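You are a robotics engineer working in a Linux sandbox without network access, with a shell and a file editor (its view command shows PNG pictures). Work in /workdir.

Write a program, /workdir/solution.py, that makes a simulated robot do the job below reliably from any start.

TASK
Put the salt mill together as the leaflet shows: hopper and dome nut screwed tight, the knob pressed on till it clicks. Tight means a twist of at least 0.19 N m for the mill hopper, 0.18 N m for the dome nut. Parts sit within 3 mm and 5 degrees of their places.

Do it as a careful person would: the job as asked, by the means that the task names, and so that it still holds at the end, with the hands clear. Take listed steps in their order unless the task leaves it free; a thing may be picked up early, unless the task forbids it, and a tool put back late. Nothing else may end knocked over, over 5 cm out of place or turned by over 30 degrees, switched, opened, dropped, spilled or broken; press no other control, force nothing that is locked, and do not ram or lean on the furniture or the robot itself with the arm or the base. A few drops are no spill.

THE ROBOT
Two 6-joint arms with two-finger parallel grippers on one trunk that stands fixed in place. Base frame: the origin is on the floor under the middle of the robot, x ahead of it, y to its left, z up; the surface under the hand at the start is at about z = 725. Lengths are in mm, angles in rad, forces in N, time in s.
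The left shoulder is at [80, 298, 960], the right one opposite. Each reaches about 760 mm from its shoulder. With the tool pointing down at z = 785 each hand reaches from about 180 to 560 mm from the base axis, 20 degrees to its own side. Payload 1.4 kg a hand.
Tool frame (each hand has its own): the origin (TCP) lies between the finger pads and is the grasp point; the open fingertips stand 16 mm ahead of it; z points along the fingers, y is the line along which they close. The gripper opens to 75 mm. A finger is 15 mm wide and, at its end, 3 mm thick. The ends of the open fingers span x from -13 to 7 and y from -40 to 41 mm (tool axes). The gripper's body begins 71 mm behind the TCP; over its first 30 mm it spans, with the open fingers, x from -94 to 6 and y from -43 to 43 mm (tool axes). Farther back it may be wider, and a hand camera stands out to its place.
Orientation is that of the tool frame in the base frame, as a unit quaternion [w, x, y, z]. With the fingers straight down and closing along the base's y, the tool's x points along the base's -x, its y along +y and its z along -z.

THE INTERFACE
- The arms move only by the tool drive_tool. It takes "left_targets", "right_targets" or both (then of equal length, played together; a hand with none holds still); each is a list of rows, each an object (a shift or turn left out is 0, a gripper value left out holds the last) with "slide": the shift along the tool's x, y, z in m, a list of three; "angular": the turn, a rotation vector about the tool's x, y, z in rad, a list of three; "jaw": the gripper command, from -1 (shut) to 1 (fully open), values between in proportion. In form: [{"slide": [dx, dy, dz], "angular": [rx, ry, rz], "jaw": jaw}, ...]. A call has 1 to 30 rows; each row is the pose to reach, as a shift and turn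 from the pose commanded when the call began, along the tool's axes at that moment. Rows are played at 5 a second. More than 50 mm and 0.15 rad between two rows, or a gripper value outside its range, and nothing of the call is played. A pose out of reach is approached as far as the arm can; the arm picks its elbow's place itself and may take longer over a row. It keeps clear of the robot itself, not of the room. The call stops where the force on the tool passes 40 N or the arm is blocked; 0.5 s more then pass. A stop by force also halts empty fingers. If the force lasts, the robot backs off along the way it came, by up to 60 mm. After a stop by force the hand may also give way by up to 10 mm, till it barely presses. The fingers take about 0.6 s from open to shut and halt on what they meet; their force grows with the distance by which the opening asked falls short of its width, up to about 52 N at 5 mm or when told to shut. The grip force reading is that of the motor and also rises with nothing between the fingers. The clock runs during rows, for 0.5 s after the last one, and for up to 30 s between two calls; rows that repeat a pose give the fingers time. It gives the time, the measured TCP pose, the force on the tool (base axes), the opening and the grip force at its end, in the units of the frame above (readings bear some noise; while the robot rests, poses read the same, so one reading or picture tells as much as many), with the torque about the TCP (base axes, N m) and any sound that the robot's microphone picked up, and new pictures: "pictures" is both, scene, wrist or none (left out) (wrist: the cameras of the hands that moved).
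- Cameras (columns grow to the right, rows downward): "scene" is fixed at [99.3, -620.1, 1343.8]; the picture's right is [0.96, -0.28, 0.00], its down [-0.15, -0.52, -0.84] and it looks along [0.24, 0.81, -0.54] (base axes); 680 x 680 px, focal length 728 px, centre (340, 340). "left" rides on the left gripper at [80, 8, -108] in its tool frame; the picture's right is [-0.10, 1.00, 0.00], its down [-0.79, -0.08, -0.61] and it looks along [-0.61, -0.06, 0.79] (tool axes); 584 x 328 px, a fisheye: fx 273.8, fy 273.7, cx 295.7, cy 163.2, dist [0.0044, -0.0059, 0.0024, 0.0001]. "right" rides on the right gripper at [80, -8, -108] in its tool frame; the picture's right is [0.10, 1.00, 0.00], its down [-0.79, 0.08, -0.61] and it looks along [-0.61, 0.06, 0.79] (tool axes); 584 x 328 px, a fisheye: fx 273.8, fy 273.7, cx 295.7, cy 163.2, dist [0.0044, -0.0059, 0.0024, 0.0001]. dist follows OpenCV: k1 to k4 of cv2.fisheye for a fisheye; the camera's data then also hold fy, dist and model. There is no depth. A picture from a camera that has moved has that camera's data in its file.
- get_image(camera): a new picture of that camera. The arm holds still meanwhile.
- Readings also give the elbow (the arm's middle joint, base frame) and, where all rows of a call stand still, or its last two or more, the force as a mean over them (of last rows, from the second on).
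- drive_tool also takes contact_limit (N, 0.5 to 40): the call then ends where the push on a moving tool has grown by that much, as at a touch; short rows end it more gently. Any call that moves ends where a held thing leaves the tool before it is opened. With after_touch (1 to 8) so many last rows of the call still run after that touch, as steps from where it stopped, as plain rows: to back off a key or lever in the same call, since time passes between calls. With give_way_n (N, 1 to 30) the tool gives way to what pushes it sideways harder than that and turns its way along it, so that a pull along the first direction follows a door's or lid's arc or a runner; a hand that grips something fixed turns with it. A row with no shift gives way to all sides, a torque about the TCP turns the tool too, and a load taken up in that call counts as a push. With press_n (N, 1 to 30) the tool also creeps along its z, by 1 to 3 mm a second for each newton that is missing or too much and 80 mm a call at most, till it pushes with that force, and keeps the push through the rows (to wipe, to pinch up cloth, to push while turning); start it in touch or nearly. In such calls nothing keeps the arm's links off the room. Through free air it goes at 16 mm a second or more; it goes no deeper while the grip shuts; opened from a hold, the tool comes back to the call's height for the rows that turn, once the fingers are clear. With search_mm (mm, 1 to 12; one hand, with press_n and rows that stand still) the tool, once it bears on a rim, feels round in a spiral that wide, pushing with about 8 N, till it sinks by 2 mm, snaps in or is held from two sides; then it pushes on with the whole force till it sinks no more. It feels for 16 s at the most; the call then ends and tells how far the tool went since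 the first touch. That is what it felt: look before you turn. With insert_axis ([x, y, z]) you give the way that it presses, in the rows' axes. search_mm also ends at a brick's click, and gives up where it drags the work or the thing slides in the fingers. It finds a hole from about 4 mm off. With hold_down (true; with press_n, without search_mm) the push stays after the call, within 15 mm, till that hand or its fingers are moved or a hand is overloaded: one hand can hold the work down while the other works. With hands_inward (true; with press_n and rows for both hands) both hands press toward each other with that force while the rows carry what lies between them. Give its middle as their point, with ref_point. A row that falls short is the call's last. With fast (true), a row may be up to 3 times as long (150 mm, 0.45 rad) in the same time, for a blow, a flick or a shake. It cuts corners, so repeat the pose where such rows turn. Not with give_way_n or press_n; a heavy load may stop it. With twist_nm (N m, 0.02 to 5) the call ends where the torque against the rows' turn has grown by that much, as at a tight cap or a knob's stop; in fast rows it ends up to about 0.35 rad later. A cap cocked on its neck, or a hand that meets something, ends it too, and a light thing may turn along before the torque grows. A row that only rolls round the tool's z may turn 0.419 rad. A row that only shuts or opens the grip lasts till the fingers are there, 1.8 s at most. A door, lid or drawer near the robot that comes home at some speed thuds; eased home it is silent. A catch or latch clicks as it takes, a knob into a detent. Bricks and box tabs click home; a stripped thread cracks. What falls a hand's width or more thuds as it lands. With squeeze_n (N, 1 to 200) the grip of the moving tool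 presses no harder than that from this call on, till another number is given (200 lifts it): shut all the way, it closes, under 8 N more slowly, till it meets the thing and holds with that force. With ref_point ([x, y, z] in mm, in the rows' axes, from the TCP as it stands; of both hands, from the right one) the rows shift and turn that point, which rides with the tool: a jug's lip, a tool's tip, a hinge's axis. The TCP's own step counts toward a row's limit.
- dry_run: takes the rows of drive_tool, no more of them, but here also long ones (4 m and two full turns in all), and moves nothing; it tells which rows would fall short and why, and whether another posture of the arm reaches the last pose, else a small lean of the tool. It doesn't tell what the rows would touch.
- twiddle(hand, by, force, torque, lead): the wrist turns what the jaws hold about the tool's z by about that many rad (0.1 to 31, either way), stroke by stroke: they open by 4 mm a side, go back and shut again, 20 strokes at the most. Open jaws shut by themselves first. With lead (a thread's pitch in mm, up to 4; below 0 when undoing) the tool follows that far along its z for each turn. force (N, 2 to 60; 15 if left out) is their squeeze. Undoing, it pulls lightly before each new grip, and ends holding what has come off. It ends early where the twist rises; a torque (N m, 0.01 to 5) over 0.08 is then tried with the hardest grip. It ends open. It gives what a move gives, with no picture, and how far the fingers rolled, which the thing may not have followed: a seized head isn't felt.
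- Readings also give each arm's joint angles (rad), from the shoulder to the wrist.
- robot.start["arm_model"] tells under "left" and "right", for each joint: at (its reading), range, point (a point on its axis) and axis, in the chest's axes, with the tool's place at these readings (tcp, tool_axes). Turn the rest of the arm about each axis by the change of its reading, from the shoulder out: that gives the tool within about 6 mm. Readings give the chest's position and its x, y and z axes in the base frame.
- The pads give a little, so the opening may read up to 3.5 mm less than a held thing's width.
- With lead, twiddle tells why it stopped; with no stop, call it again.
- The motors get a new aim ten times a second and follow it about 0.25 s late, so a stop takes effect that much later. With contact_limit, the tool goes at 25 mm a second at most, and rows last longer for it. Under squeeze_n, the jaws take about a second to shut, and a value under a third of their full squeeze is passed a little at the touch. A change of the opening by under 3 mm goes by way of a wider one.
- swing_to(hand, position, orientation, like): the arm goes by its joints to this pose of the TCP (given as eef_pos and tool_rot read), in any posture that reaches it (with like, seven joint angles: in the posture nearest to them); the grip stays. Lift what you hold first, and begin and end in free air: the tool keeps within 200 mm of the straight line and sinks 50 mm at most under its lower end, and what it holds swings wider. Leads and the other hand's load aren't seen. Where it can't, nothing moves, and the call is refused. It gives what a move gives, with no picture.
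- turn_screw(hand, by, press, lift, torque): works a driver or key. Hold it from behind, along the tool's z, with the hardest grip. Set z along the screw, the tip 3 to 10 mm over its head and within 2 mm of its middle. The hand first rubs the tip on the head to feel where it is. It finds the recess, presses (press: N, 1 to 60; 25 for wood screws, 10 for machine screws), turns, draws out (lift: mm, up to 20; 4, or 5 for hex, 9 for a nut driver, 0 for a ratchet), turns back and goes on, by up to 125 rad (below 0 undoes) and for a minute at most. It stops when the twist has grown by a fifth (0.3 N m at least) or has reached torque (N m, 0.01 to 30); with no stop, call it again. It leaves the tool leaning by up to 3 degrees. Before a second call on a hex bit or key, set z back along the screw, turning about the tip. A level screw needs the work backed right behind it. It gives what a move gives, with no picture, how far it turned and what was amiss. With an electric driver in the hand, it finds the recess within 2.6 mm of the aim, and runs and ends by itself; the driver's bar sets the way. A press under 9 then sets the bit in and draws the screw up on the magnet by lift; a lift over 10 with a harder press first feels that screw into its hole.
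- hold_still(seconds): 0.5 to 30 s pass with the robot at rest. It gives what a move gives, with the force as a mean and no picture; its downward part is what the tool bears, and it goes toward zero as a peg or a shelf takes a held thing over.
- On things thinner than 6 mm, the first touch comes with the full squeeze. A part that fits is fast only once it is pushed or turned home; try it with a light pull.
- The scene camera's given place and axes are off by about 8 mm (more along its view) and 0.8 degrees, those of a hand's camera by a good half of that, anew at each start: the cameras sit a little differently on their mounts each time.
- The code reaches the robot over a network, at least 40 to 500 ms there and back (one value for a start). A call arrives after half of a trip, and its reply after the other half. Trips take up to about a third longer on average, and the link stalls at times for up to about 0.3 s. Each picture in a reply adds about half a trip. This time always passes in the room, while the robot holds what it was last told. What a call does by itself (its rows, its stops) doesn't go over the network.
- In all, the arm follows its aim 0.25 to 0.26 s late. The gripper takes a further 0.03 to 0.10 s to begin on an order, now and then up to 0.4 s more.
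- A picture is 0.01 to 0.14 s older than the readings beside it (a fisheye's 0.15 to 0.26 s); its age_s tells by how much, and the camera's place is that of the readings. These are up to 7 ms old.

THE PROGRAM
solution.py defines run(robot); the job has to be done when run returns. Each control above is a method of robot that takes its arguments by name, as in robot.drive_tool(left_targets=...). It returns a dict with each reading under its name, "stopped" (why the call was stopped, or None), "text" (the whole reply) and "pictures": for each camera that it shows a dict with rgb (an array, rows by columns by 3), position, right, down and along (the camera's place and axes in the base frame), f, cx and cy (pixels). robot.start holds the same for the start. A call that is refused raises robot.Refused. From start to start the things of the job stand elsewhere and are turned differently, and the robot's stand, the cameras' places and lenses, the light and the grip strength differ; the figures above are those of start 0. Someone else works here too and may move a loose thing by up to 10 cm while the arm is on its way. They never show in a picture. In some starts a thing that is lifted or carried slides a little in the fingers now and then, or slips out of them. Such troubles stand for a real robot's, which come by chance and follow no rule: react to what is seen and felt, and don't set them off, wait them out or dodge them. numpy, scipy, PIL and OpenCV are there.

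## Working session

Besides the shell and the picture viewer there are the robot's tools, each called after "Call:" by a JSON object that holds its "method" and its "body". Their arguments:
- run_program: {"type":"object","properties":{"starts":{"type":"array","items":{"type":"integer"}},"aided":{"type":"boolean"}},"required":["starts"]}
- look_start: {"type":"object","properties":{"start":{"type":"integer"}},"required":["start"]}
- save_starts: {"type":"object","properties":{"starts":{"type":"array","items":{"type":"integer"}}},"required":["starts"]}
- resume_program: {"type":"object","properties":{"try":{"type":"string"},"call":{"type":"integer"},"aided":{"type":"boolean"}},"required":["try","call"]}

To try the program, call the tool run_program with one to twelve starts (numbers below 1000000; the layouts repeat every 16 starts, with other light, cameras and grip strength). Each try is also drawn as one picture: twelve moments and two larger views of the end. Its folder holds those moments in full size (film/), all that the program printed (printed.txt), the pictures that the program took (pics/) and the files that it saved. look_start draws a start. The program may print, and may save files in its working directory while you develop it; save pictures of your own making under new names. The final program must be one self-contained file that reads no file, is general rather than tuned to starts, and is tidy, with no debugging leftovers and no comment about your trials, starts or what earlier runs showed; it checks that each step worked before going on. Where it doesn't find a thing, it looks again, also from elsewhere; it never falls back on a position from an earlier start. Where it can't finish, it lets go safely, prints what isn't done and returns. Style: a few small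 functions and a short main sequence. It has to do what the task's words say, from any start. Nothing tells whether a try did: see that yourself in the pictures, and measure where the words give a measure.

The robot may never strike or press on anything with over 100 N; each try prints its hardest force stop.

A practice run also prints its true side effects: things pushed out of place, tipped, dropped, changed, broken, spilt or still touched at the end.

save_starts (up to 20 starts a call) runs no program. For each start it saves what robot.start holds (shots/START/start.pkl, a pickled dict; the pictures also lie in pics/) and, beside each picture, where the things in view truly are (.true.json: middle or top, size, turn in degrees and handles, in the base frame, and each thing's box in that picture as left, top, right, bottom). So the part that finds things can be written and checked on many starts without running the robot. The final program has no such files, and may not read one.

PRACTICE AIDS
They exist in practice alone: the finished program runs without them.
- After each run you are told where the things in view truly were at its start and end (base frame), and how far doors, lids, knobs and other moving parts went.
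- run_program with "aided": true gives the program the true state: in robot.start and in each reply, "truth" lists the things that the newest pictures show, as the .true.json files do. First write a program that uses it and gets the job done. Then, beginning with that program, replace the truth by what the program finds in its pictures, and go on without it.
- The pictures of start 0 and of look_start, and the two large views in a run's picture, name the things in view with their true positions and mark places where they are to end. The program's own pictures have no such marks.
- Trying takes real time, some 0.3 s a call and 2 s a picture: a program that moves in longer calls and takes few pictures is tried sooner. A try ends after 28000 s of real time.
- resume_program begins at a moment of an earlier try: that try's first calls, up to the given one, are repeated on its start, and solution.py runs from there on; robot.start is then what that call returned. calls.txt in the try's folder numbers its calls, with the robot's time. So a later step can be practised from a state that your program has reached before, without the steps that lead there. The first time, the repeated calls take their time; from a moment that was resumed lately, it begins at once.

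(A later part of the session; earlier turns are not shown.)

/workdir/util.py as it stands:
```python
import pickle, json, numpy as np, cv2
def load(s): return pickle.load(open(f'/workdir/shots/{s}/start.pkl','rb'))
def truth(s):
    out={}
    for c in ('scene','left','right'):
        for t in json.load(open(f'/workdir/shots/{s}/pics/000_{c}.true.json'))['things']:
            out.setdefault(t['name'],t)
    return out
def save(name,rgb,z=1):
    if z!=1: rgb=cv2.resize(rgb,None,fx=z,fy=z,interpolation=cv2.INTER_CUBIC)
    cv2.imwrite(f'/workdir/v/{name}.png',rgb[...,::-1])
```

View /workdir/v/a.png

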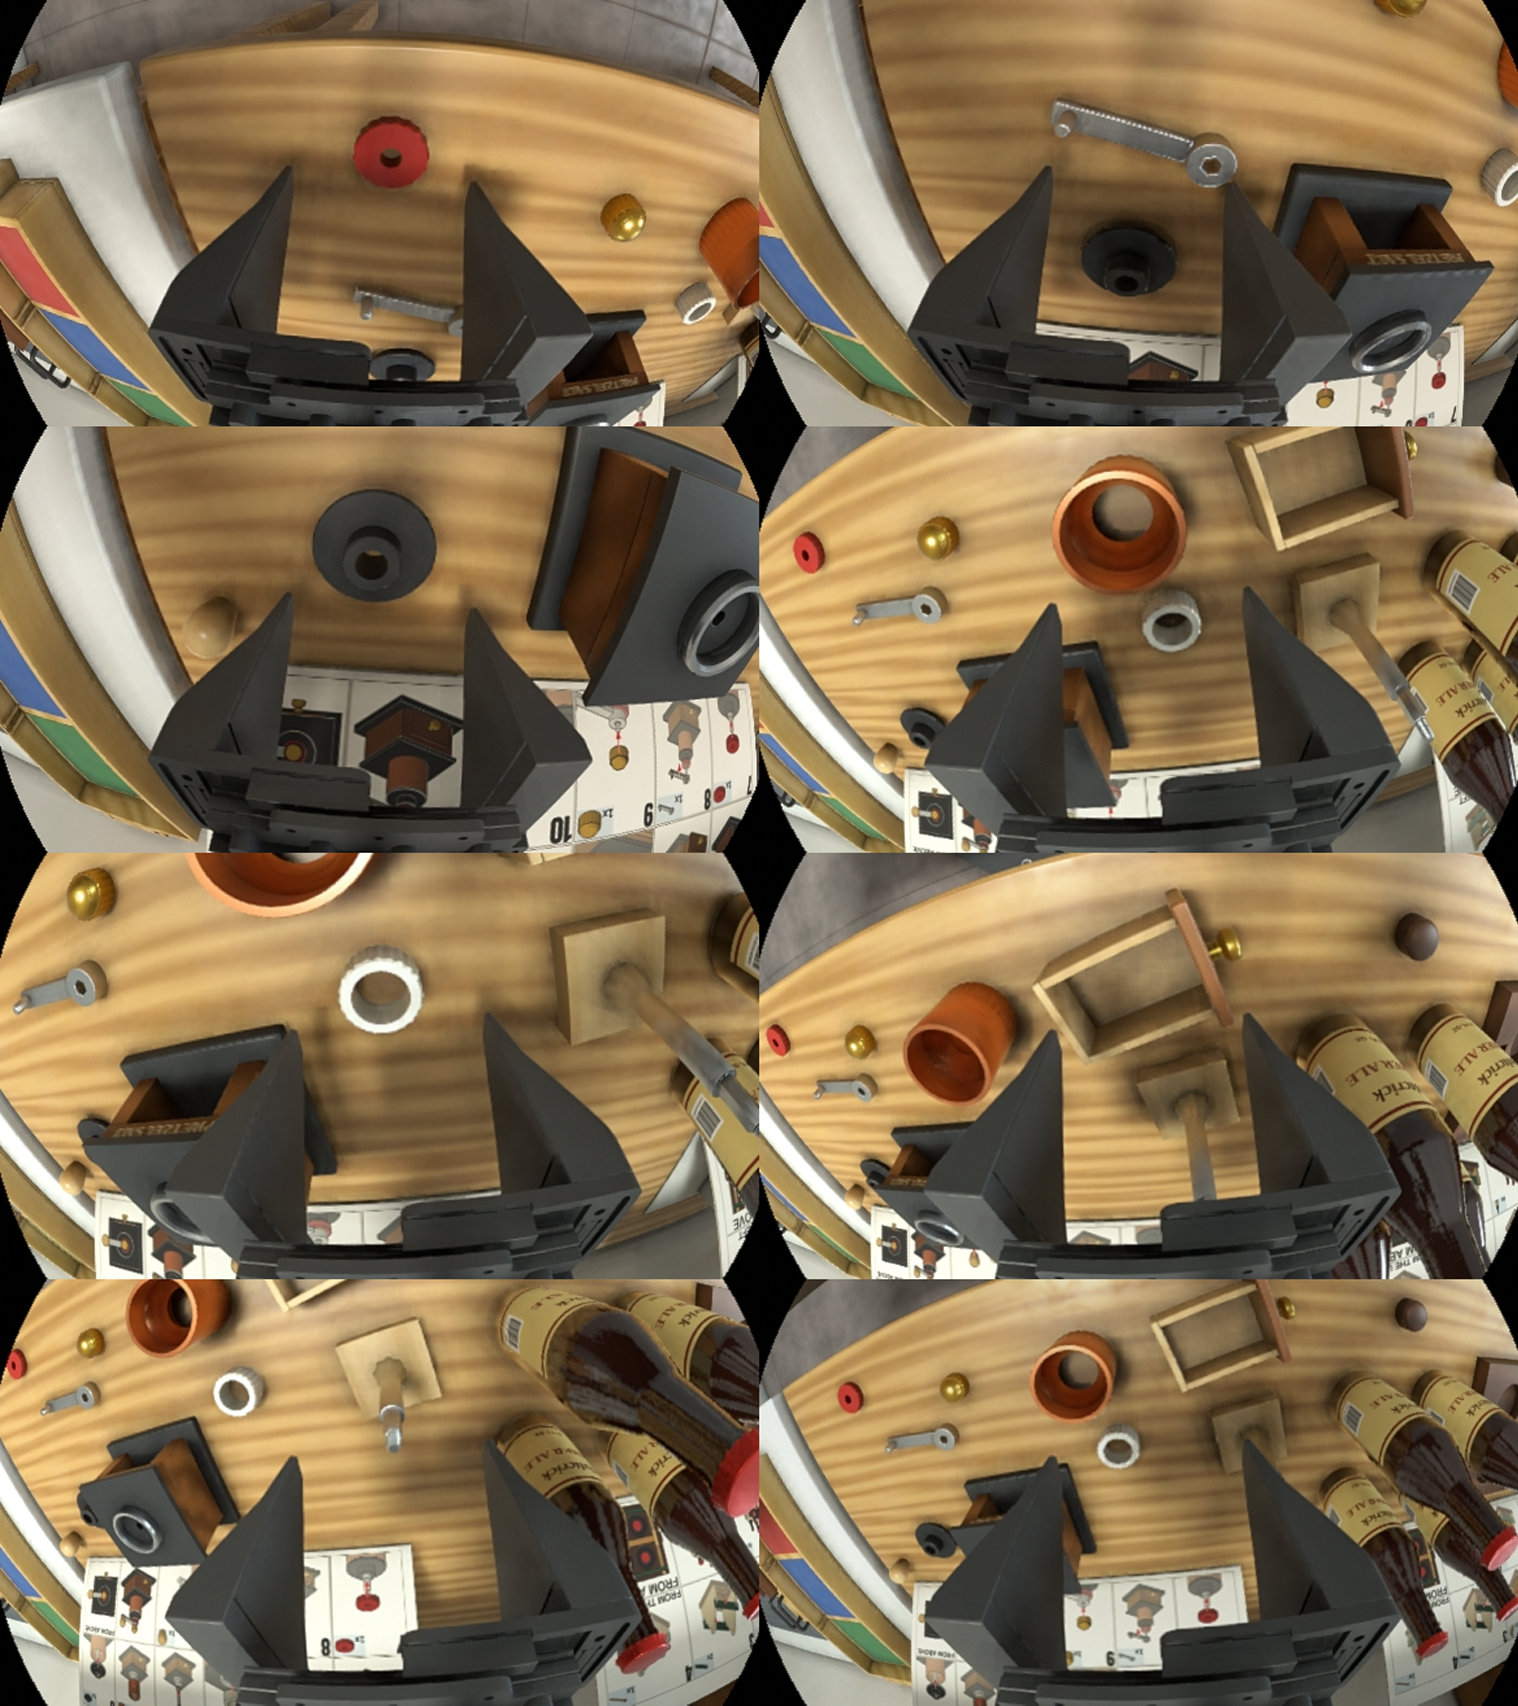

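```bash
cd /workdir; cat >> util.py <<'E'
def camR(p): return np.array([p['right'],p['down'],p['along']],float).T
def proj(p,X,R=None,t=None):
    R=camR(p) if R is None else R; t=np.array(p['position']) if t is None else t
    c=(np.asarray(X,float)-t)@R
    if p.get('model')=='fisheye':
        r=np.hypot(c[...,0],c[...,1]); th=np.arctan2(r,c[...,2]); k=p['dist']
        d=th*(1+k[0]*th**2+k[1]*th**4+k[2]*th**6+k[3]*th**8)/np.maximum(r,1e-9)
        return np.stack([p['f']*c[...,0]*d+p['cx'],p['fy']*c[...,1]*d+p['cy']],-1)
    return np.stack([p['f']*c[...,0]/c[...,2]+p['cx'],p['f']*c[...,1]/c[...,2]+p['cy']],-1)
def ray(p,uv,R=None):
    R=camR(p) if R is None else R
    uv=np.asarray(uv,float)
    x=(uv[...,0]-p['cx'])/p['f']; y=(uv[...,1]-p['cy'])/p.get('fy',p['f'])
    if p.get('model')=='fisheye':
        d=np.hypot(x,y); th=d.copy(); k=p['dist']
        for _ in range(5): th=d/(1+k[0]*th**2+k[1]*th**4+k[2]*th**6+k[3]*th**8)
        s=np.sin(th)/np.maximum(d,1e-9); c=np.stack([x*s,y*s,np.cos(th)],-1)
    else:
        c=np.stack([x,y,np.ones_like(x)],-1); c/=np.linalg.norm(c,axis=-1,keepdims=True)
    return c@R.T
def hit(p,uv,z):
    d=ray(p,uv); o=np.array(p['position']); return o+d*((z-o[2])/d[...,2:3])
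E
python3 -c "
from util import *
np.set_printoptions(precision=1,suppress=True)
# shelf top front edge pixels
obs={0:[(440,103),(660,238)],1:[(330,90),(610,298)],2:[(330,55),(660,290)],3:[(10,268),(340,20)],9:[(130,0),(635,352)],10:[(400,62),(670,228)],11:[(420,205),(660,205)],8:[(400,20),(670,315)]}
A=[];b=[]
for s,pts in obs.items():
    p=load(s)['pictures']['scene']; B=np.array(truth(s)['salt mill base']['centre'])
    o=p['position']-[B[0],B[1],0]
    for uv in pts:
        d=ray(p,uv); n=np.array([d[2],-d[0]]); n/=np.linalg.norm(n); A.append(n); b.append(n@o[[0,2]])
x=np.linalg.lstsq(np.array(A),np.array(b),rcond=None)[0]; print(x, np.array(A)@x-b)
for s,uv in [(1,(622,300)),(9,(638,355))]:
    p=load(s)['pictures']['scene']; B=np.array(truth(s)['salt mill base']['centre']); print(hit(p,uv,x[1])-[B[0],B[1],0])
print('leaflet bottom corners')
for s,pts in {0:[(452,308),(610,522)],1:[(365,293),(528,469)],2:[(441,316),(597,510)],3:[(127,330),(374,156)],8:[(408,228),(622,447)],9:[(338,229),(524,411)],10:[(362,267),(621,494)]}.items():
    p=load(s)['pictures']['scene']; B=np.array(truth(s)['salt mill base']['centre']); print(s,(hit(p,pts,725)-[B[0],B[1],0]).ravel())
print('table corner / front edge')
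for s,pts in {0:[(332,640),(212,250)],1:[(328,612),(112,215)],9:[(430,620),(130,300)]}.items():
    p=load(s)['pictures']['scene']; B=np.array(truth(s)['salt mill base']['centre']); print(s,(hit(p,pts,725)-[B[0],B[1],0]).ravel())
rel={}
for s in range(16):
    t=truth(s); B=np.array(t['salt mill base']['centre'])
    for k,v in t.items(): rel.setdefault(k,[]).append(np.array(v['centre'][:2])-B[:2])
for k,v in rel.items(): print(k,np.min(v,0),np.max(v,0))
"

```

```text
[ 107.9 1046.3] [  1.8   9.   -5.1  -6.3  -4.8   4.4   3.9  12.3 -54.5  -9.5  -0.4   8.1
  -1.7  -3.5  26.9  17.7]
[ 106.7 -284.1 1046.3]
[  95.9 -296.9 1046.3]
leaflet bottom corners
0 [ 128.1  283.6  725.   105.1 -206.7  725. ]
1 [ 115.6  285.2  725.   106.5 -185.4  725. ]
2 [ 144.5  261.3  725.   115.1 -201.3  725. ]
3 [ 117.4  236.3  725.    96.2 -228.7  725. ]
8 [  89.5  208.1  725.   118.3 -251.5  725. ]
9 [ 128.4  260.5  725.    89.3 -192.5  725. ]
10 [  84.4  223.7  725.    80.5 -235.3  725. ]
table corner / front edge
0 [-236.8 -261.9  725.  -226.8  619.1  725. ]
1 [-227.4 -272.3  725.  -187.6  746.9  725. ]
9 [-252.7 -305.   725.  -220.2  404.1  725. ]
mill drawer [-163.    1.] [-82. 210.]
burr ring [-71.  96.] [ 63. 159.]
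mill spindle [-94. 146.] [ 25. 235.]
hopper lid [-206. -233.] [20. 86.]
thrust collar [-195. -257.] [39.  2.]
mill crank [-134. -219.] [11. 40.]
mill hopper [-203.  -82.] [-77. 294.]
dome nut [-204. -230.] [ 59. 204.]
crank knob [-189. -253.] [55. 54.]
ale bottle [-85. 335.] [-85. 435.]
spindle rest [-64. 149.] [ 25. 235.]
handle end cap [-170.  390.] [-170.  390.]
salt mill base [0. 0.] [0. 0.]
caddy base [-35. 610.] [-35. 610.]
leaflet [167. -26.] [167. -26.]
linen tray [  98. -492.] [  98. -492.]
```

View /workdir/v/sc1.png

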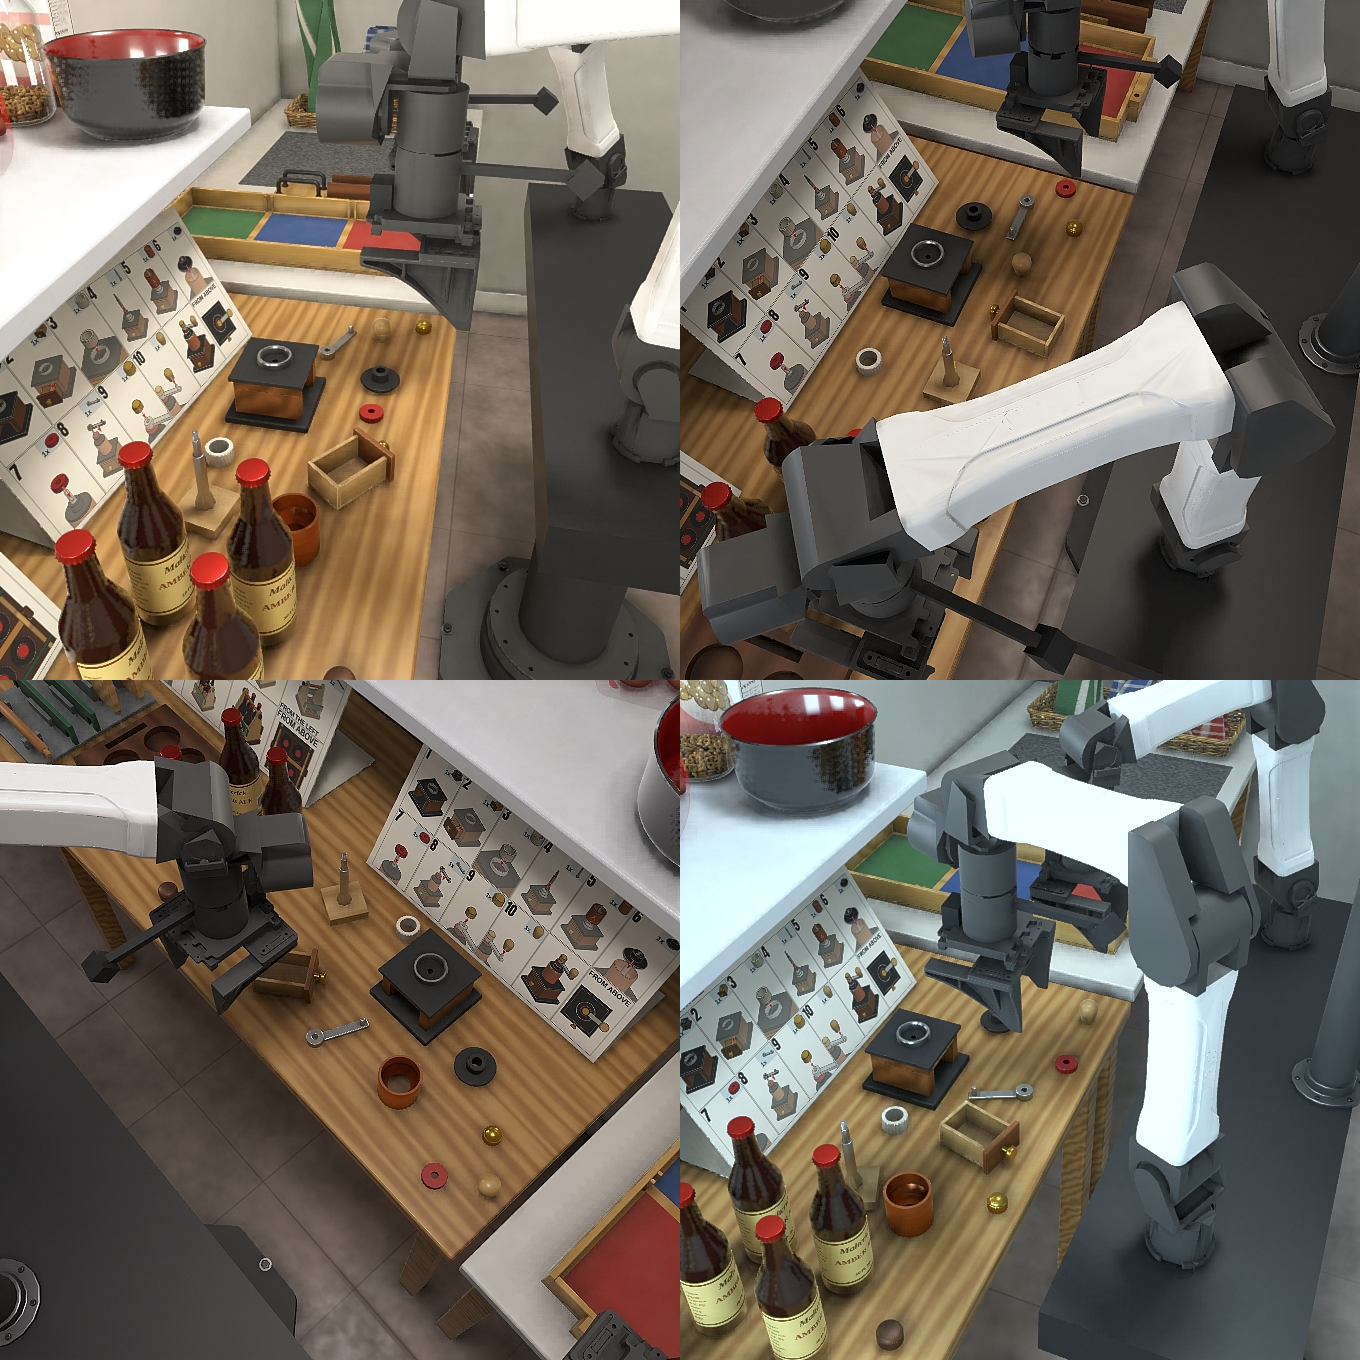

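```bash
cd /workdir; cat > kin.py <<'E'
import numpy as np
from scipy.spatial.transform import Rotation as Rot
def rv(R): return Rot.from_matrix(R).as_rotvec()
def ex(v): return Rot.from_rotvec(v).as_matrix()
def quat_R(q): return Rot.from_quat([q[1],q[2],q[3],q[0]]).as_matrix()
def model_fk(m,q):
    R=np.eye(3); t=np.zeros(3)
    for a,p,ax,qi in zip(m['at'],m['point'],m['axis'],q):
        ax=np.array(ax); 
        if not ax.any(): continue
        Q=ex(ax/np.linalg.norm(ax)*(qi-a)); p=np.array(p)
        t=t+R@(p-Q@p); R=R@Q
    return R@np.array(m['tcp'])+t+[0,0,960], R@np.array(m['tool_axes']).T
E
python3 -c "
from util import *; from kin import *
np.set_printoptions(precision=3,suppress=True,linewidth=200)
for s in (0,3,7):
  m=load(s)['arm_model']
  for side in ('left','right'):
    print(side, model_fk(m[side],[0,0,0,0,0,np.pi/2,0]))
D=pickle.load(open('runs/003_start0/log.pkl','rb')); m=D['start']['arm_model']
for e in D['log'][::2]:
    p,R=model_fk(m[e['side']],e['q']); pic=e['pic']
    print(e['side'],p-e['p'],np.degrees(rv(R@e['R'].T)), e['R'].T@(pic['position']-e['p']), np.degrees(rv(e['R'].T@camR(pic))))
for s in range(16):
    d=load(s)
    for side in ('left','right'):
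        R=quat_R(d[side+'_tool_rot']); pic=d['pictures'][side]
        if s<4: print(s,side,R.T@(pic['position']-d[side+'_eef_pos']), np.degrees(rv(R.T@camR(pic))),pic['f'],pic['cx'],pic['cy'],pic['dist'],pic['rgb'].shape)
    print(s,[(d['pictures'][c]['f'],d['pictures'][c]['rgb'].shape,d['pictures'][c].get('model')) for c in ('scene','left','right')])
"

```

```text
left (array([  63.996,  300.033, 1709.248]), array([[ 1.,  0.,  0.],
       [-0.,  1., -0.],
       [-0.,  0.,  1.]]))
right (array([  63.934, -299.994, 1709.266]), array([[ 1., -0., -0.],
       [ 0.,  1.,  0.],
       [ 0., -0.,  1.]]))
left (array([  63.908,  299.991, 1709.338]), array([[ 1.,  0., -0.],
       [-0.,  1., -0.],
       [ 0.,  0.,  1.]]))
right (array([  64.012, -300.022, 1709.316]), array([[ 1., -0., -0.],
       [ 0.,  1., -0.],
       [ 0.,  0.,  1.]]))
left (array([  63.923,  300.041, 1709.323]), array([[ 1.,  0., -0.],
       [-0.,  1., -0.],
       [ 0.,  0.,  1.]]))
right (array([  64.093, -299.968, 1709.305]), array([[ 1.,  0.,  0.],
       [-0.,  1.,  0.],
       [-0., -0.,  1.]]))
right [-0.202 -0.197 -0.362] [-0.126  0.111 -0.061] [  77.839   -7.344 -106.592] [-31.259 -27.694  81.127]
right [ 0.407  0.058 -0.057] [-0.02  -0.046  0.049] [  79.39    -8.171 -107.943] [-30.489 -27.58   81.106]
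right [ 0.56  -0.068  0.537] [-0.019 -0.126  0.002] [ 89.519 -12.153 -99.61 ] [-28.032 -26.569  81.168]
right [-0.075  0.225  0.226] [-0.058 -0.046 -0.064] [  79.135   -9.855 -107.399] [-30.783 -27.269  80.2  ]
right [-0.182  0.208  0.44 ] [-0.016  0.045  0.003] [  78.3     -8.067 -107.339] [-30.911 -27.743  80.96 ]
right [ 0.064 -0.233  0.407] [-0.056 -0.027 -0.008] [  79.764   -8.698 -108.608] [-30.194 -27.498  81.024]
right [-0.36   0.067 -0.337] [0.039 0.027 0.09 ] [  79.409   -8.281 -107.637] [-30.61  -27.62   81.134]
right [-0.608 -0.262 -0.573] [-0.073  0.182  0.038] [  79.588   -8.309 -107.677] [-30.403 -27.58   81.179]
left [0.137 0.118 0.118] [ 0.032 -0.079 -0.003] [  79.244    7.158 -106.673] [-28.388 -31.136  91.752]
left [ 0.088 -0.326  0.018] [ 0.04  -0.037  0.055] [  79.267    7.242 -106.964] [-28.37  -31.158  91.809]
left [-0.252 -0.039 -0.132] [ 0.03 -0.   -0.06] [  79.293    7.253 -106.827] [-28.325 -31.211  91.889]
left [0.068 0.168 0.207] [-0.07  -0.061 -0.003] [  79.215    7.416 -106.996] [-28.34  -31.349  91.869]
left [ 0.07  -0.096  0.155] [ 0.044 -0.044 -0.116] [  79.336    6.9   -106.799] [-28.395 -31.231  91.857]
0 left [  79.214    7.111 -107.03 ] [-28.318 -31.224  91.763] 273.8 295.7 163.2 [ 0.004 -0.006  0.002  0.   ] (328, 584, 3)
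0 right [  79.51    -8.188 -107.723] [-30.578 -27.502  81.213] 273.8 295.7 163.2 [ 0.004 -0.006  0.002  0.   ] (328, 584, 3)
0 [(728.3, (680, 680, 3), None), (273.8, (328, 584, 3), 'fisheye'), (273.8, (328, 584, 3), 'fisheye')]
1 left [  79.066    7.849 -106.811] [-28.428 -31.431  91.703] 273.8 295.7 163.2 [ 0.004 -0.006  0.002  0.   ] (328, 584, 3)
1 right [  79.417   -7.673 -107.817] [-30.513 -27.767  81.024] 273.8 295.7 163.2 [ 0.004 -0.006  0.002  0.   ] (328, 584, 3)
1 [(934.1, (680, 680, 3), None), (273.8, (328, 584, 3), 'fisheye'), (273.8, (328, 584, 3), 'fisheye')]
2 left [  78.932    7.241 -106.747] [-28.395 -31.337  91.758] 273.8 295.7 163.2 [ 0.004 -0.006  0.002  0.   ] (328, 584, 3)
2 right [  79.257   -7.885 -108.397] [-30.534 -27.584  81.185] 273.8 295.7 163.2 [ 0.004 -0.006  0.002  0.   ] (328, 584, 3)
2 [(934.1, (680, 680, 3), None), (273.8, (328, 584, 3), 'fisheye'), (273.8, (328, 584, 3), 'fisheye')]
3 left [  79.183    8.002 -106.955] [-28.215 -31.229  91.799] 273.8 295.7 163.2 [ 0.004 -0.006  0.002  0.   ] (328, 584, 3)
3 right [  79.871   -7.722 -107.893] [-30.533 -27.575  81.199] 273.8 295.7 163.2 [ 0.004 -0.006  0.002  0.   ] (328, 584, 3)
3 [(751.9, (680, 680, 3), None), (273.8, (328, 584, 3), 'fisheye'), (273.8, (328, 584, 3), 'fisheye')]
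4 [(689.9, (680, 680, 3), None), (273.8, (328, 584, 3), 'fisheye'), (273.8, (328, 584, 3), 'fisheye')]
5 [(743.0, (680, 680, 3), None), (273.8, (328, 584, 3), 'fisheye'), (273.8, (328, 584, 3), 'fisheye')]
6 [(781.1, (680, 680, 3), None), (273.8, (328, 584, 3), 'fisheye'), (273.8, (328, 584, 3), 'fisheye')]
7 [(934.1, (680, 680, 3), None), (273.8, (328, 584, 3), 'fisheye'), (273.8, (328, 584, 3), 'fisheye')]
8 [(933.5, (680, 680, 3), None), (273.8, (328, 584, 3), 'fisheye'), (273.8, (328, 584, 3), 'fisheye')]
9 [(934.1, (680, 680, 3), None), (273.8, (328, 584, 3), 'fisheye'), (273.8, (328, 584, 3), 'fisheye')]
10 [(934.1, (680, 680, 3), None), (273.8, (328, 584, 3), 'fisheye'), (273.8, (328, 584, 3), 'fisheye')]
11 [(723.1, (680, 680, 3), None), (273.8, (328, 584, 3), 'fisheye'), (273.8, (328, 584, 3), 'fisheye')]
12 [(912.2, (680, 680, 3), None), (273.8, (328, 584, 3), 'fisheye'), (273.8, (328, 584, 3), 'fisheye')]
13 [(934.1, (680, 680, 3), None), (273.8, (328, 584, 3), 'fisheye'), (273.8, (328, 584, 3), 'fisheye')]
14 [(585.6, (680, 680, 3), None), (273.8, (328, 584, 3), 'fisheye'), (273.8, (328, 584, 3), 'fisheye')]
15 [(836.9, (680, 680, 3), None), (273.8, (328, 584, 3), 'fisheye'), (273.8, (328, 584, 3), 'fisheye')]
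```

```bash
cd /workdir; cat > lib0.py <<'E'
import pickle, time
import numpy as np, cv2
from scipy.spatial.transform import Rotation as Rot
np.set_printoptions(precision=2, suppress=True, linewidth=200)
def quat_R(q): return Rot.from_quat([q[1],q[2],q[3],q[0]]).as_matrix()
def R_quat(R):
    q=Rot.from_matrix(R).as_quat(); return [float(q[3]),float(q[0]),float(q[1]),float(q[2])]
def rv(R): return Rot.from_matrix(R).as_rotvec()
def ex(v): return Rot.from_rotvec(v).as_matrix()
def Rx(a): c,s=np.cos(a),np.sin(a); return np.array([[1,0,0],[0,c,-s],[0,s,c]])
def Ry(a): c,s=np.cos(a),np.sin(a); return np.array([[c,0,s],[0,1,0],[-s,0,c]])
def Rz(a): c,s=np.cos(a),np.sin(a); return np.array([[c,-s,0],[s,c,0],[0,0,1]])
DOWN=np.diag([-1.,1,-1])
def ori(yaw=0,pitch=0,roll=0):
    return Rz(np.radians(yaw))@Ry(-np.radians(pitch))@Rx(np.radians(roll))@DOWN
SG={'left':-1,'right':1}
LO=np.array([-2.583,-1.535,0.30,-1.535,0.035,-2.059]); HI=np.array([3.019,2.059,3.054,1.535,3.106,2.059])
def chain(side,q):
    s=SG[side]; P=[];A=[];Rs=[]
    p=np.array([60.,-300*s,960]); R=np.eye(3)
    for off,ax,rot in (((0,0,0),(0,0,s),Rz(s*q[0])),((20,0,0),(0,1,0),Ry(q[1])),((0,0,264),(0,1,0),Ry(q[2])),((-60,0,245),(0,1,0),Ry(q[3])),((0,0,73.9),(s,0,0),Rx(s*(q[4]-np.pi/2))),((0,0,0),(0,0,s),Rz(s*q[5]))):
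        p=p+R@off; P.append(p); A.append(R@ax); R=R@rot; Rs.append(R)
    return p+R@(44,0,166.4),R,np.array(P),np.array(A),Rs
def fk(side,q): return chain(side,q)[:2]
def jac(side,q):
    p,R,P,A,_=chain(side,q); return np.vstack([np.cross(A,p-P).T,A.T])
def ik(side,p,R):
    s=SG[side]; w=np.array(p,float)-R@(44,0,166.4)-(60,-300*s,960); az=np.arctan2(w[1],w[0])
    Q=Rz(-az)@R; b=-np.arcsin(np.clip(Q[1,2],-1,1)); ph=np.arctan2(Q[0,2],Q[2,2])%(2*np.pi)
    M=Rx(-b)@Ry(-ph)@Q; c=np.arctan2(M[1,0],M[0,0])
    r=np.hypot(w[0],w[1])-20-73.9*np.sin(ph); z=w[2]-73.9*np.cos(ph); l2=np.hypot(60,245)
    k=(r*r+z*z-264**2-l2**2)/(2*264*l2)
    if abs(k)>1: return None
    e=np.arccos(k); q2=np.arctan2(r,z)-np.arctan2(l2*np.sin(e),264+l2*np.cos(e)); q3=e+np.arctan2(60,245)
    q=np.array([s*az,q2,q3,ph-q2-q3,np.pi/2+s*b,s*c])
    return q if (q>LO).all() and (q<HI).all() else None
LOG=[];MOV=[]
class Arm:
    def __init__(s,robot,side):
        s.robot=robot; s.side=side; s.take(robot.start); s.cp=s.p.copy(); s.cR=s.R.copy()
    def take(s,r):
        s.r=r; s.p=np.array(r[s.side+'_eef_pos'],float); s.R=quat_R(r[s.side+'_tool_rot'])
        s.q=np.delete(r[s.side+'_joint angles'],2); s.F=np.array(r[s.side+'_force']); s.T=np.array(r[s.side+'_torque']); s.w=r[s.side+'_grip_width']
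    def rows(s,p,R,step=30,ang=0.12,jaw=None,n=None):
        d=s.cR.T@(np.array(p,float)-s.cp); a=rv(s.cR.T@R)
        n=n or int(max(1,np.ceil(np.linalg.norm(d)/step),np.ceil(np.linalg.norm(a)/ang)))
        out=[]
        for i in range(1,n+1):
            row={'slide':(d*i/n/1000).tolist(),'angular':(a*i/n).tolist()}
            if jaw is not None: row['jaw']=jaw
            out.append(row)
        return out
    def go(s,p,R=None,step=30,ang=0.12,jaw=None,hold=0,n=None,tag='',quiet=False,**kw):
        R=s.cR if R is None else R
        rows=s.rows(p,R,step,ang,jaw,n); rows+= [rows[-1]]*hold
        r=s.robot.drive_tool(**{s.side+'_targets':rows},**kw)
        s.take(r); s.cp=np.array(p,float); s.cR=R.copy()
        MOV.append(dict(tag=tag,side=s.side,cp=s.cp,cR=s.cR,p=s.p,R=s.R,q=s.q,F=s.F,T=s.T,t=r['time_s'],stop=r['stopped']))
        if not quiet or r['stopped']: print(s.side,tag,'t',r['time_s'],'cmd',s.cp,'err',s.p-s.cp,np.degrees(rv(s.R@R.T)),'F',s.F,'w',s.w,'stop',r['stopped'])
        if r['stopped'] and 'now the measured' in r['stopped']: s.cp=s.p.copy(); s.cR=s.R.copy()
        return r
    def swing(s,p,R):
        r=s.robot.swing_to(hand=s.side,position=[float(x) for x in p],orientation=R_quat(R)); s.take(r); s.cp=np.array(p,float); s.cR=quat_R(R_quat(R)); return r
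    def snap(s,tag=''):
        r=s.robot.get_image(camera=s.side)
        LOG.append(dict(tag=tag,side=s.side,pic=r['pictures'][s.side],p=s.p,R=s.R,q=s.q,w=s.w,truth=r.get('truth'),cp=s.cp,cR=s.cR,F=s.F,T=s.T))
        return r
def dump(robot):
    pickle.dump(dict(log=LOG,mov=MOV,start=robot.start),open('log.pkl','wb'))
E
cat > e2.py <<'E'
def run(robot):
    A=Arm(robot,'right'); L=Arm(robot,'left')
    r=A.swing([330,-200,900],ori(10,15)); print(r['text'])
    c0=ik('right',A.cp,A.cR)
    for k in list(range(0,16))+list(range(16,-16,-1))+list(range(-16,1)):
        A.go(*fk('right',c0+k*0.003),tag='ramp',quiet=True)
    for k in (30,-30,10,-10,20,0):
        A.go(*fk('right',c0+k*0.003),tag='step',quiet=True)
        for i in range(3): A.go(*fk('right',c0+k*0.003),tag='wait',quiet=True)
    dump(robot)
E
cat lib0.py e2.py > solution.py; python3 -c "
from lib0 import *
D=pickle.load(open('runs/003_start0/log.pkl','rb'))
for e in D['log'][::3]:
    q=np.delete(e['q'],2); p,R=fk(e['side'],q); print(p-e['p'],np.degrees(rv(R@e['R'].T)),1000*(ik(e['side'],p,R)-q))
"
```

```text
[-0.19 -0.2  -0.43] [-0.13  0.11 -0.06] [ 0. -0.  0.  0.  0.  0.]
[ 0.05 -0.57  0.13] [ 0.04 -0.03 -0.17] [ 0.  0. -0.  0.  0.  0.]
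[-0.06  0.22  0.17] [-0.06 -0.04 -0.06] [-0. -0.  0. -0.  0. -0.]
[0.34 0.53 0.24] [ 0.02 -0.04  0.02] [0. 0. 0. 0. 0. 0.]
[-0.32  0.06 -0.42] [0.03 0.03 0.09] [-0. -0.  0. -0.  0. -0.]
[ 0.43 -0.18  0.  ] [-0.09 -0.03 -0.01] [-0. -0. -0.  0. -0. -0.]
[ 0.09 -0.34 -0.01] [ 0.04 -0.04  0.06] [-0. -0. -0.  0.  0. -0.]
[-0.15 -0.16 -0.12] [ 0.03 -0.04 -0.06] [0. 0. 0. 0. 0. 0.]
[ 0.06 -0.11  0.14] [ 0.05 -0.05 -0.11] [-0.  0. -0.  0.  0. -0.]
```

Call:
{"method": "run_program", "body": {"starts": [0,3]}}

```text
start 0: the program ran to its end; ended at 90 s after 90 calls; force stops 0; side effects: none; picture: runs/004_start0/film.png
truly, at the start (base frame, mm): mill drawer middle [287.0, 265.0, 746.0], turned -164.0 degrees; burr ring middle [379.0, 165.0, 735.0], turned -90.0 degrees; mill spindle middle [386.0, 281.0, 791.0], turned -80.0 degrees; hopper lid middle [465.0, -87.0, 737.0], turned -145.0 degrees; thrust collar middle [266.0, -101.0, 729.0], turned 71.0 degrees; mill crank middle [382.0, -79.0, 735.0], turned -107.0 degrees; mill hopper middle [303.0, 149.0, 752.0], turned 112.0 degrees; dome nut middle [294.0, 32.0, 735.0], turned -20.0 degrees; crank knob middle [505.0, -179.0, 742.0], turned -73.0 degrees; ale bottle middle [365.0, 390.0, 828.0], turned -104.0 degrees; ale bottle middle [470.0, 390.0, 828.0], turned -95.0 degrees; spindle rest middle [386.0, 281.0, 733.0], turned -80.0 degrees; ale bottle middle [365.0, 490.0, 828.0], turned -82.0 degrees; ale bottle middle [470.0, 490.0, 828.0], turned -70.0 degrees; handle end cap middle [280.0, 445.0, 734.0], turned -90.0 degrees; salt mill base middle [450.0, 55.0, 766.0], turned -90.0 degrees
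truly, at the end (base frame, mm): mill drawer middle [287.0, 265.0, 746.0], turned -164.0 degrees; burr ring middle [379.0, 165.0, 735.0], turned -90.0 degrees; mill spindle middle [386.0, 281.0, 791.0], turned -80.0 degrees; hopper lid middle [465.0, -87.0, 737.0], turned -145.0 degrees; thrust collar middle [266.0, -101.0, 729.0], turned 71.0 degrees; mill crank middle [382.0, -79.0, 735.0], turned -107.0 degrees; mill hopper middle [303.0, 149.0, 752.0], turned 112.0 degrees; dome nut middle [294.0, 32.0, 735.0], turned -20.0 degrees; crank knob middle [505.0, -179.0, 742.0], turned -73.0 degrees; ale bottle middle [365.0, 390.0, 828.0], turned -104.0 degrees; ale bottle middle [470.0, 390.0, 828.0], turned -95.0 degrees; spindle rest middle [386.0, 281.0, 733.0], turned -80.0 degrees; ale bottle middle [365.0, 490.0, 828.0], turned -82.0 degrees; salt mill base middle [450.0, 55.0, 766.0], turned -90.0 degrees; ale bottle middle [470.0, 490.0, 828.0], turned -70.0 degrees; handle end cap middle [280.0, 445.0, 734.0], turned -90.0 degrees
time_s: 1.3
left_eef_pos: [335.7, 274.6, 1006.2]
left_tool_rot: [0.001, 0.001, 1.0, 0.002]
left_force: [0.4, 0.5, -0.3]
left_torque: [-0.01, -0.02, 0.0]
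left_grip_width: 75.2
left_grasp_force: 0.2
left_joint angles: [0.08, 0.188, 0.0, 1.513, 1.438, 1.574, 0.079]
left_elbow: [126.3, 296.4, 1219.0]
right_eef_pos: [319.6, -200.5, 896.1]
right_tool_rot: [0.098, -0.071, 0.993, 0.009]
right_force: [4.4, 2.5, 0.4]
right_torque: [0.04, 0.09, -0.04]
right_grip_width: 75.1
right_grasp_force: 0.0
right_joint angles: [0.356, 0.059, 0.0, 2.087, 0.801, 1.609, 0.211]
right_elbow: [93.7, -288.5, 1223.7]
chest position: [-0.1, 0.0, 960.1]
chest axes: [[1.0, 0.0, 0.0], [0.0, 1.0, 0.0], [0.0, 0.0, 1.0]]

start 3: the program ran to its end; ended at 103 s after 90 calls; force stops 0; side effects: none; picture: runs/004_start3/film.png
truly, at the start (base frame, mm): mill drawer middle [377.0, 130.0, 746.0], turned -90.0 degrees; burr ring middle [521.0, 164.0, 735.0], turned -93.0 degrees; mill spindle middle [442.0, 223.0, 791.0], turned -79.0 degrees; hopper lid middle [363.0, -94.0, 737.0], turned -114.0 degrees; thrust collar middle [537.0, -201.0, 729.0], turned -24.0 degrees; mill crank middle [426.0, -209.0, 735.0], turned 19.0 degrees; mill hopper middle [354.0, 215.0, 752.0], turned 5.0 degrees; dome nut middle [304.0, 60.0, 735.0], turned -65.0 degrees; crank knob middle [326.0, -189.0, 742.0], turned -23.0 degrees; ale bottle middle [415.0, 440.0, 828.0], turned -82.0 degrees; handle end cap middle [330.0, 395.0, 734.0], turned -90.0 degrees; ale bottle middle [415.0, 340.0, 828.0], turned -104.0 degrees; ale bottle middle [520.0, 440.0, 828.0], turned -70.0 degrees; ale bottle middle [520.0, 340.0, 828.0], turned -95.0 degrees; caddy base middle [465.0, 615.0, 736.0], turned -90.0 degrees; salt mill base middle [500.0, 5.0, 766.0], turned -90.0 degrees
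truly, at the end (base frame, mm): mill drawer middle [377.0, 130.0, 746.0], turned -90.0 degrees; burr ring middle [521.0, 164.0, 735.0], turned -93.0 degrees; mill spindle middle [442.0, 223.0, 791.0], turned -79.0 degrees; hopper lid middle [363.0, -94.0, 737.0], turned -114.0 degrees; thrust collar middle [537.0, -201.0, 729.0], turned -24.0 degrees; mill crank middle [426.0, -209.0, 735.0], turned 19.0 degrees; mill hopper middle [354.0, 215.0, 752.0], turned 5.0 degrees; dome nut middle [304.0, 60.0, 735.0], turned -65.0 degrees; crank knob middle [326.0, -189.0, 742.0], turned -23.0 degrees; ale bottle middle [415.0, 440.0, 828.0], turned -82.0 degrees; handle end cap middle [330.0, 395.0, 734.0], turned -90.0 degrees; ale bottle middle [415.0, 340.0, 828.0], turned -104.0 degrees; salt mill base middle [500.0, 5.0, 766.0], turned -90.0 degrees; ale bottle middle [520.0, 440.0, 828.0], turned -70.0 degrees; ale bottle middle [520.0, 340.0, 828.0], turned -95.0 degrees; caddy base middle [465.0, 615.0, 736.0], turned -90.0 degrees
time_s: 1.3
left_eef_pos: [249.6, 475.4, 965.1]
left_tool_rot: [-0.005, -0.005, 1.0, 0.001]
left_force: [0.4, -0.4, -0.4]
left_torque: [0.01, 0.01, 0.03]
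left_grip_width: 75.1
left_grasp_force: 0.0
left_joint angles: [-0.642, 0.086, 0.0, 1.798, 1.265, 1.578, -0.63]
left_elbow: [93.9, 327.9, 1222.9]
right_eef_pos: [317.7, -200.4, 895.7]
right_tool_rot: [0.094, -0.07, 0.993, 0.007]
right_force: [4.7, 3.0, -1.0]
right_torque: [0.01, 0.09, -0.07]
right_grip_width: 74.8
right_grasp_force: 0.1
right_joint angles: [0.358, 0.061, 0.0, 2.087, 0.808, 1.609, 0.215]
right_elbow: [92.3, -287.0, 1224.1]
chest position: [0.1, 0.1, 960.0]
chest axes: [[1.0, 0.0, 0.0], [0.0, 1.0, 0.0], [0.0, 0.0, 1.0]]
```

```bash
cd /workdir; python3 -c "import matplotlib; print(matplotlib.__version__)"; python3 -c "
from lib0 import *
np.set_printoptions(precision=1)
for run in ('004_start0','004_start3'):
  M=pickle.load(open(f'runs/{run}/log.pkl','rb'))['mov']
  c0=ik('right',M[0]['cp'],M[0]['cR'])
  for i,m in enumerate(M):
    if (i%4 and i<65) or (i>=65 and m['tag']=='wait' and (i-65)%4!=3) or (run!='004_start0' and i%16): continue
    c=ik('right',m['cp'],m['cR']); q=ik('right',m['p'],m['R']); J=jac('right',q); tau=J[:3].T@m['F']/1000+J[3:].T@m['T']
    print(m['tag'],'%5.1f'%(1000*(c-c0)[0]),'c-q',1000*(c-q),'tau',np.round(100*tau))
"
```

```text
ramp   0.0 c-q [  0.5 -21.1  11.9 -11.5   8.1  -8. ] tau [   6.  -50. -195. -128.   -7.    8.]
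ramp  12.0 c-q [ 5.9 -7.6  5.7  4.5 12.2  1.8] tau [ -19.  -50. -152.  -92.    7.   -1.]
ramp  24.0 c-q [ 0.6  2.4 14.4  9.   8.2  6. ] tau [-20. -49. -97. -52.  13.  -9.]
ramp  36.0 c-q [ 0.1 14.8  5.8 10.3  8.   5.4] tau [-25. -49. -37.   7.  10. -16.]
ramp  48.0 c-q [ 7.7 15.1  4.9 10.9 13.3  9.8] tau [ -1. -38. -58. -24.  -2.  -7.]
ramp  36.0 c-q [-1.3  0.6 -7.6 -2.4  0.9 -1.3] tau [ 25.   8. -10. -11. -17.   7.]
ramp  24.0 c-q [ -7.6 -11.2 -16.   -9.   -9.1 -11.4] tau [ 23.  73.  50. -11. -14.  12.]
ramp  12.0 c-q [ -2.7 -17.5 -15.7  -7.2  -6.8  -8.4] tau [ 24.  78.  74.   1. -15.   7.]
ramp   0.0 c-q [ -4.1 -14.2 -15.8 -14.7 -10.9  -9.2] tau [ 3. 66. 47. -9. -3. 11.]
ramp -12.0 c-q [ -6.8 -19.7 -11.5 -15.5 -12.8  -7.9] tau [12. 93. 89. 11. -6.  8.]
ramp -24.0 c-q [ -6.8 -17.6 -13.7 -12.8 -11.1 -10.5] tau [ 22.  42.   4. -24. -11.  11.]
ramp -36.0 c-q [-11.5 -14.  -14.6  -8.2 -14.8 -13.4] tau [ 25.  72.  26. -25.  -9.   5.]
ramp -48.0 c-q [ -3.5 -20.6 -17.9  -5.9  -8.2  -7.8] tau [ 7. 94. 58. -8. -2.  9.]
ramp -36.0 c-q [ 3.3 -8.1 -4.4  4.5  5.   4.9] tau [-44.  -1. -61. -53.  23.  -8.]
ramp -24.0 c-q [ 2.1  3.8  5.3 11.8  9.6  2.7] tau [  3. -17.  -6.   3.  -3.  -1.]
ramp -12.0 c-q [ 2.8 15.3  4.6 13.5  9.1  5. ] tau [-35. -50. -36.  -1.  16. -11.]
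ramp   0.0 c-q [ 3.7 10.4  5.4 11.7 10.2  8.4] tau [-21. -13.  19.  22.   9. -10.]
step  90.0 c-q [ 4.2 15.3  7.7  6.9 19.7 17.3] tau [-22. -44. -22.  15.  18. -14.]
wait  90.0 c-q [ 3.5 14.7  6.5  6.2 13.9 10.5] tau [-27. -37. -24.   8.  12. -10.]
step -90.0 c-q [ -9.5  -9.3  -6.7 -29.4 -25.5 -15. ] tau [ 8. 86. 64.  5.  0.  5.]
wait -90.0 c-q [ -4.9  -7.9  -6.6 -20.4 -10.4 -10.1] tau [ 33.  56.  45.   7. -13.   6.]
step  30.0 c-q [10.9 10.2  7.9 12.2 17.8 23.5] tau [ 18. -45. -29.   7. -12.  -8.]
wait  30.0 c-q [11.3  8.9  6.8 11.3 14.  18. ] tau [  4. -21.  14.  26.  -2.  -5.]
step -30.0 c-q [  4.  -14.7 -10.  -14.6 -15.1  -9.6] tau [-8. 71. 87. 29.  2.  7.]
wait -30.0 c-q [  6.1 -14.7  -6.7 -15.2  -4.2  -5. ] tau [18. 69. 66.  8. -5.  8.]
step  60.0 c-q [ 7.  14.9 16.2  1.7 18.2 18.1] tau [-19. -37. -27.   7.  11.  -7.]
wait  60.0 c-q [ 5.8 12.9 17.4 -4.2 11.3 10.9] tau [-13. -45. -44.  -6.  10. -10.]
step   0.0 c-q [ -1.3 -18.4  -5.4 -20.2 -15.5 -14.1] tau [  3.  59.  31. -16.  -0.   6.]
wait   0.0 c-q [ -0.1 -18.4  -3.3 -12.1  -8.6  -3.1] tau [  6.  38. -27. -52.  -5.  12.]
ramp   0.0 c-q [ -1.9 -18.   11.6 -14.9   5.6 -10.2] tau [  18.  -61. -185. -110.  -20.   15.]
ramp  48.0 c-q [12.  10.   8.5 10.2 12.6 14.1] tau [-48. -29.  14.  31.  25. -10.]
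ramp   0.0 c-q [ -7.4 -22.   -8.5 -20.8 -11.5  -8.8] tau [23. 68. 63.  9. -9.  9.]
ramp -48.0 c-q [ -6.6 -16.5 -19.8  -6.7 -11.6 -10.3] tau [ 42.  84.  61.  -1. -21.  16.]
ramp   0.0 c-q [ 8.1 13.4 15.2  9.9 11.9  6.9] tau [-40. -61. -59. -11.  21. -12.]
wait -30.0 c-q [ -2.9 -15.1  -8.   -6.5  -9.8  -6.9] tau [ 30.  54.  47.   5. -17.  14.]Traceback (most recent call last):
  File "<string>", line 1, in <module>
    import matplotlib; print(matplotlib.__version__)
    ^^^^^^^^^^^^^^^^^
ModuleNotFoundError: No module named 'matplotlib'
```

```bash
cd /workdir; cat >> util.py <<'E'
def plot(name,panels,cols=3,w=450,h=330):
    ims=[]
    for title,series in panels:
        im=np.full((h,w,3),255,np.uint8)
        xs=np.concatenate([s[0] for s in series]); ys=np.concatenate([s[1] for s in series])
        x0,x1,y0,y1=xs.min(),xs.max()+1e-9,ys.min(),ys.max()+1e-9
        for k,s in enumerate(series):
            P=np.stack([15+(np.array(s[0])-x0)/(x1-x0)*(w-30),h-15-(np.array(s[1])-y0)/(y1-y0)*(h-45)],1).astype(np.int32)
            col=[(200,0,0),(0,0,220),(0,150,0),(200,130,0),(150,0,150),(0,150,150)][k%6]
            if len(s)<3: cv2.polylines(im,[P],False,col,1)
            for p in P: cv2.circle(im,tuple(int(v) for v in p),2,col,-1)
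        cv2.putText(im,f'{title} x[{x0:.3g},{x1:.3g}] y[{y0:.3g},{y1:.3g}]',(5,15),0,0.45,(0,0,0))
        cv2.rectangle(im,(0,0),(w-1,h-1),(150,150,150)); ims.append(im)
    while len(ims)%cols: ims.append(np.full((h,w,3),255,np.uint8))
    save(name,np.vstack([np.hstack(ims[i:i+cols]) for i in range(0,len(ims),cols)]))
def grid(name,ims,cols=2,z=1):
    ims=list(ims)
    while len(ims)%cols: ims.append(np.zeros_like(ims[0]))
    save(name,np.vstack([np.hstack(ims[i:i+cols]) for i in range(0,len(ims),cols)]),z)
E
python3 -c "
from lib0 import *; from util import *
S=[[] for _ in range(6)]
for run in ('004_start0','004_start3'):
  M=[m for m in pickle.load(open(f'runs/{run}/log.pkl','rb'))['mov'] if m['tag']=='ramp']
  C=np.array([ik('right',m['cp'],m['cR']) for m in M]); Q=np.array([m['q'] for m in M]); c0=C[0].copy()
  for j in range(6): S[j].append((1000*(C[:,j]-c0[j]),1000*(Q[:,j]-c0[j])))
plot('a',[(f'j{j+1}',S[j]) for j in range(6)])
"
```

```text
(no output)
```

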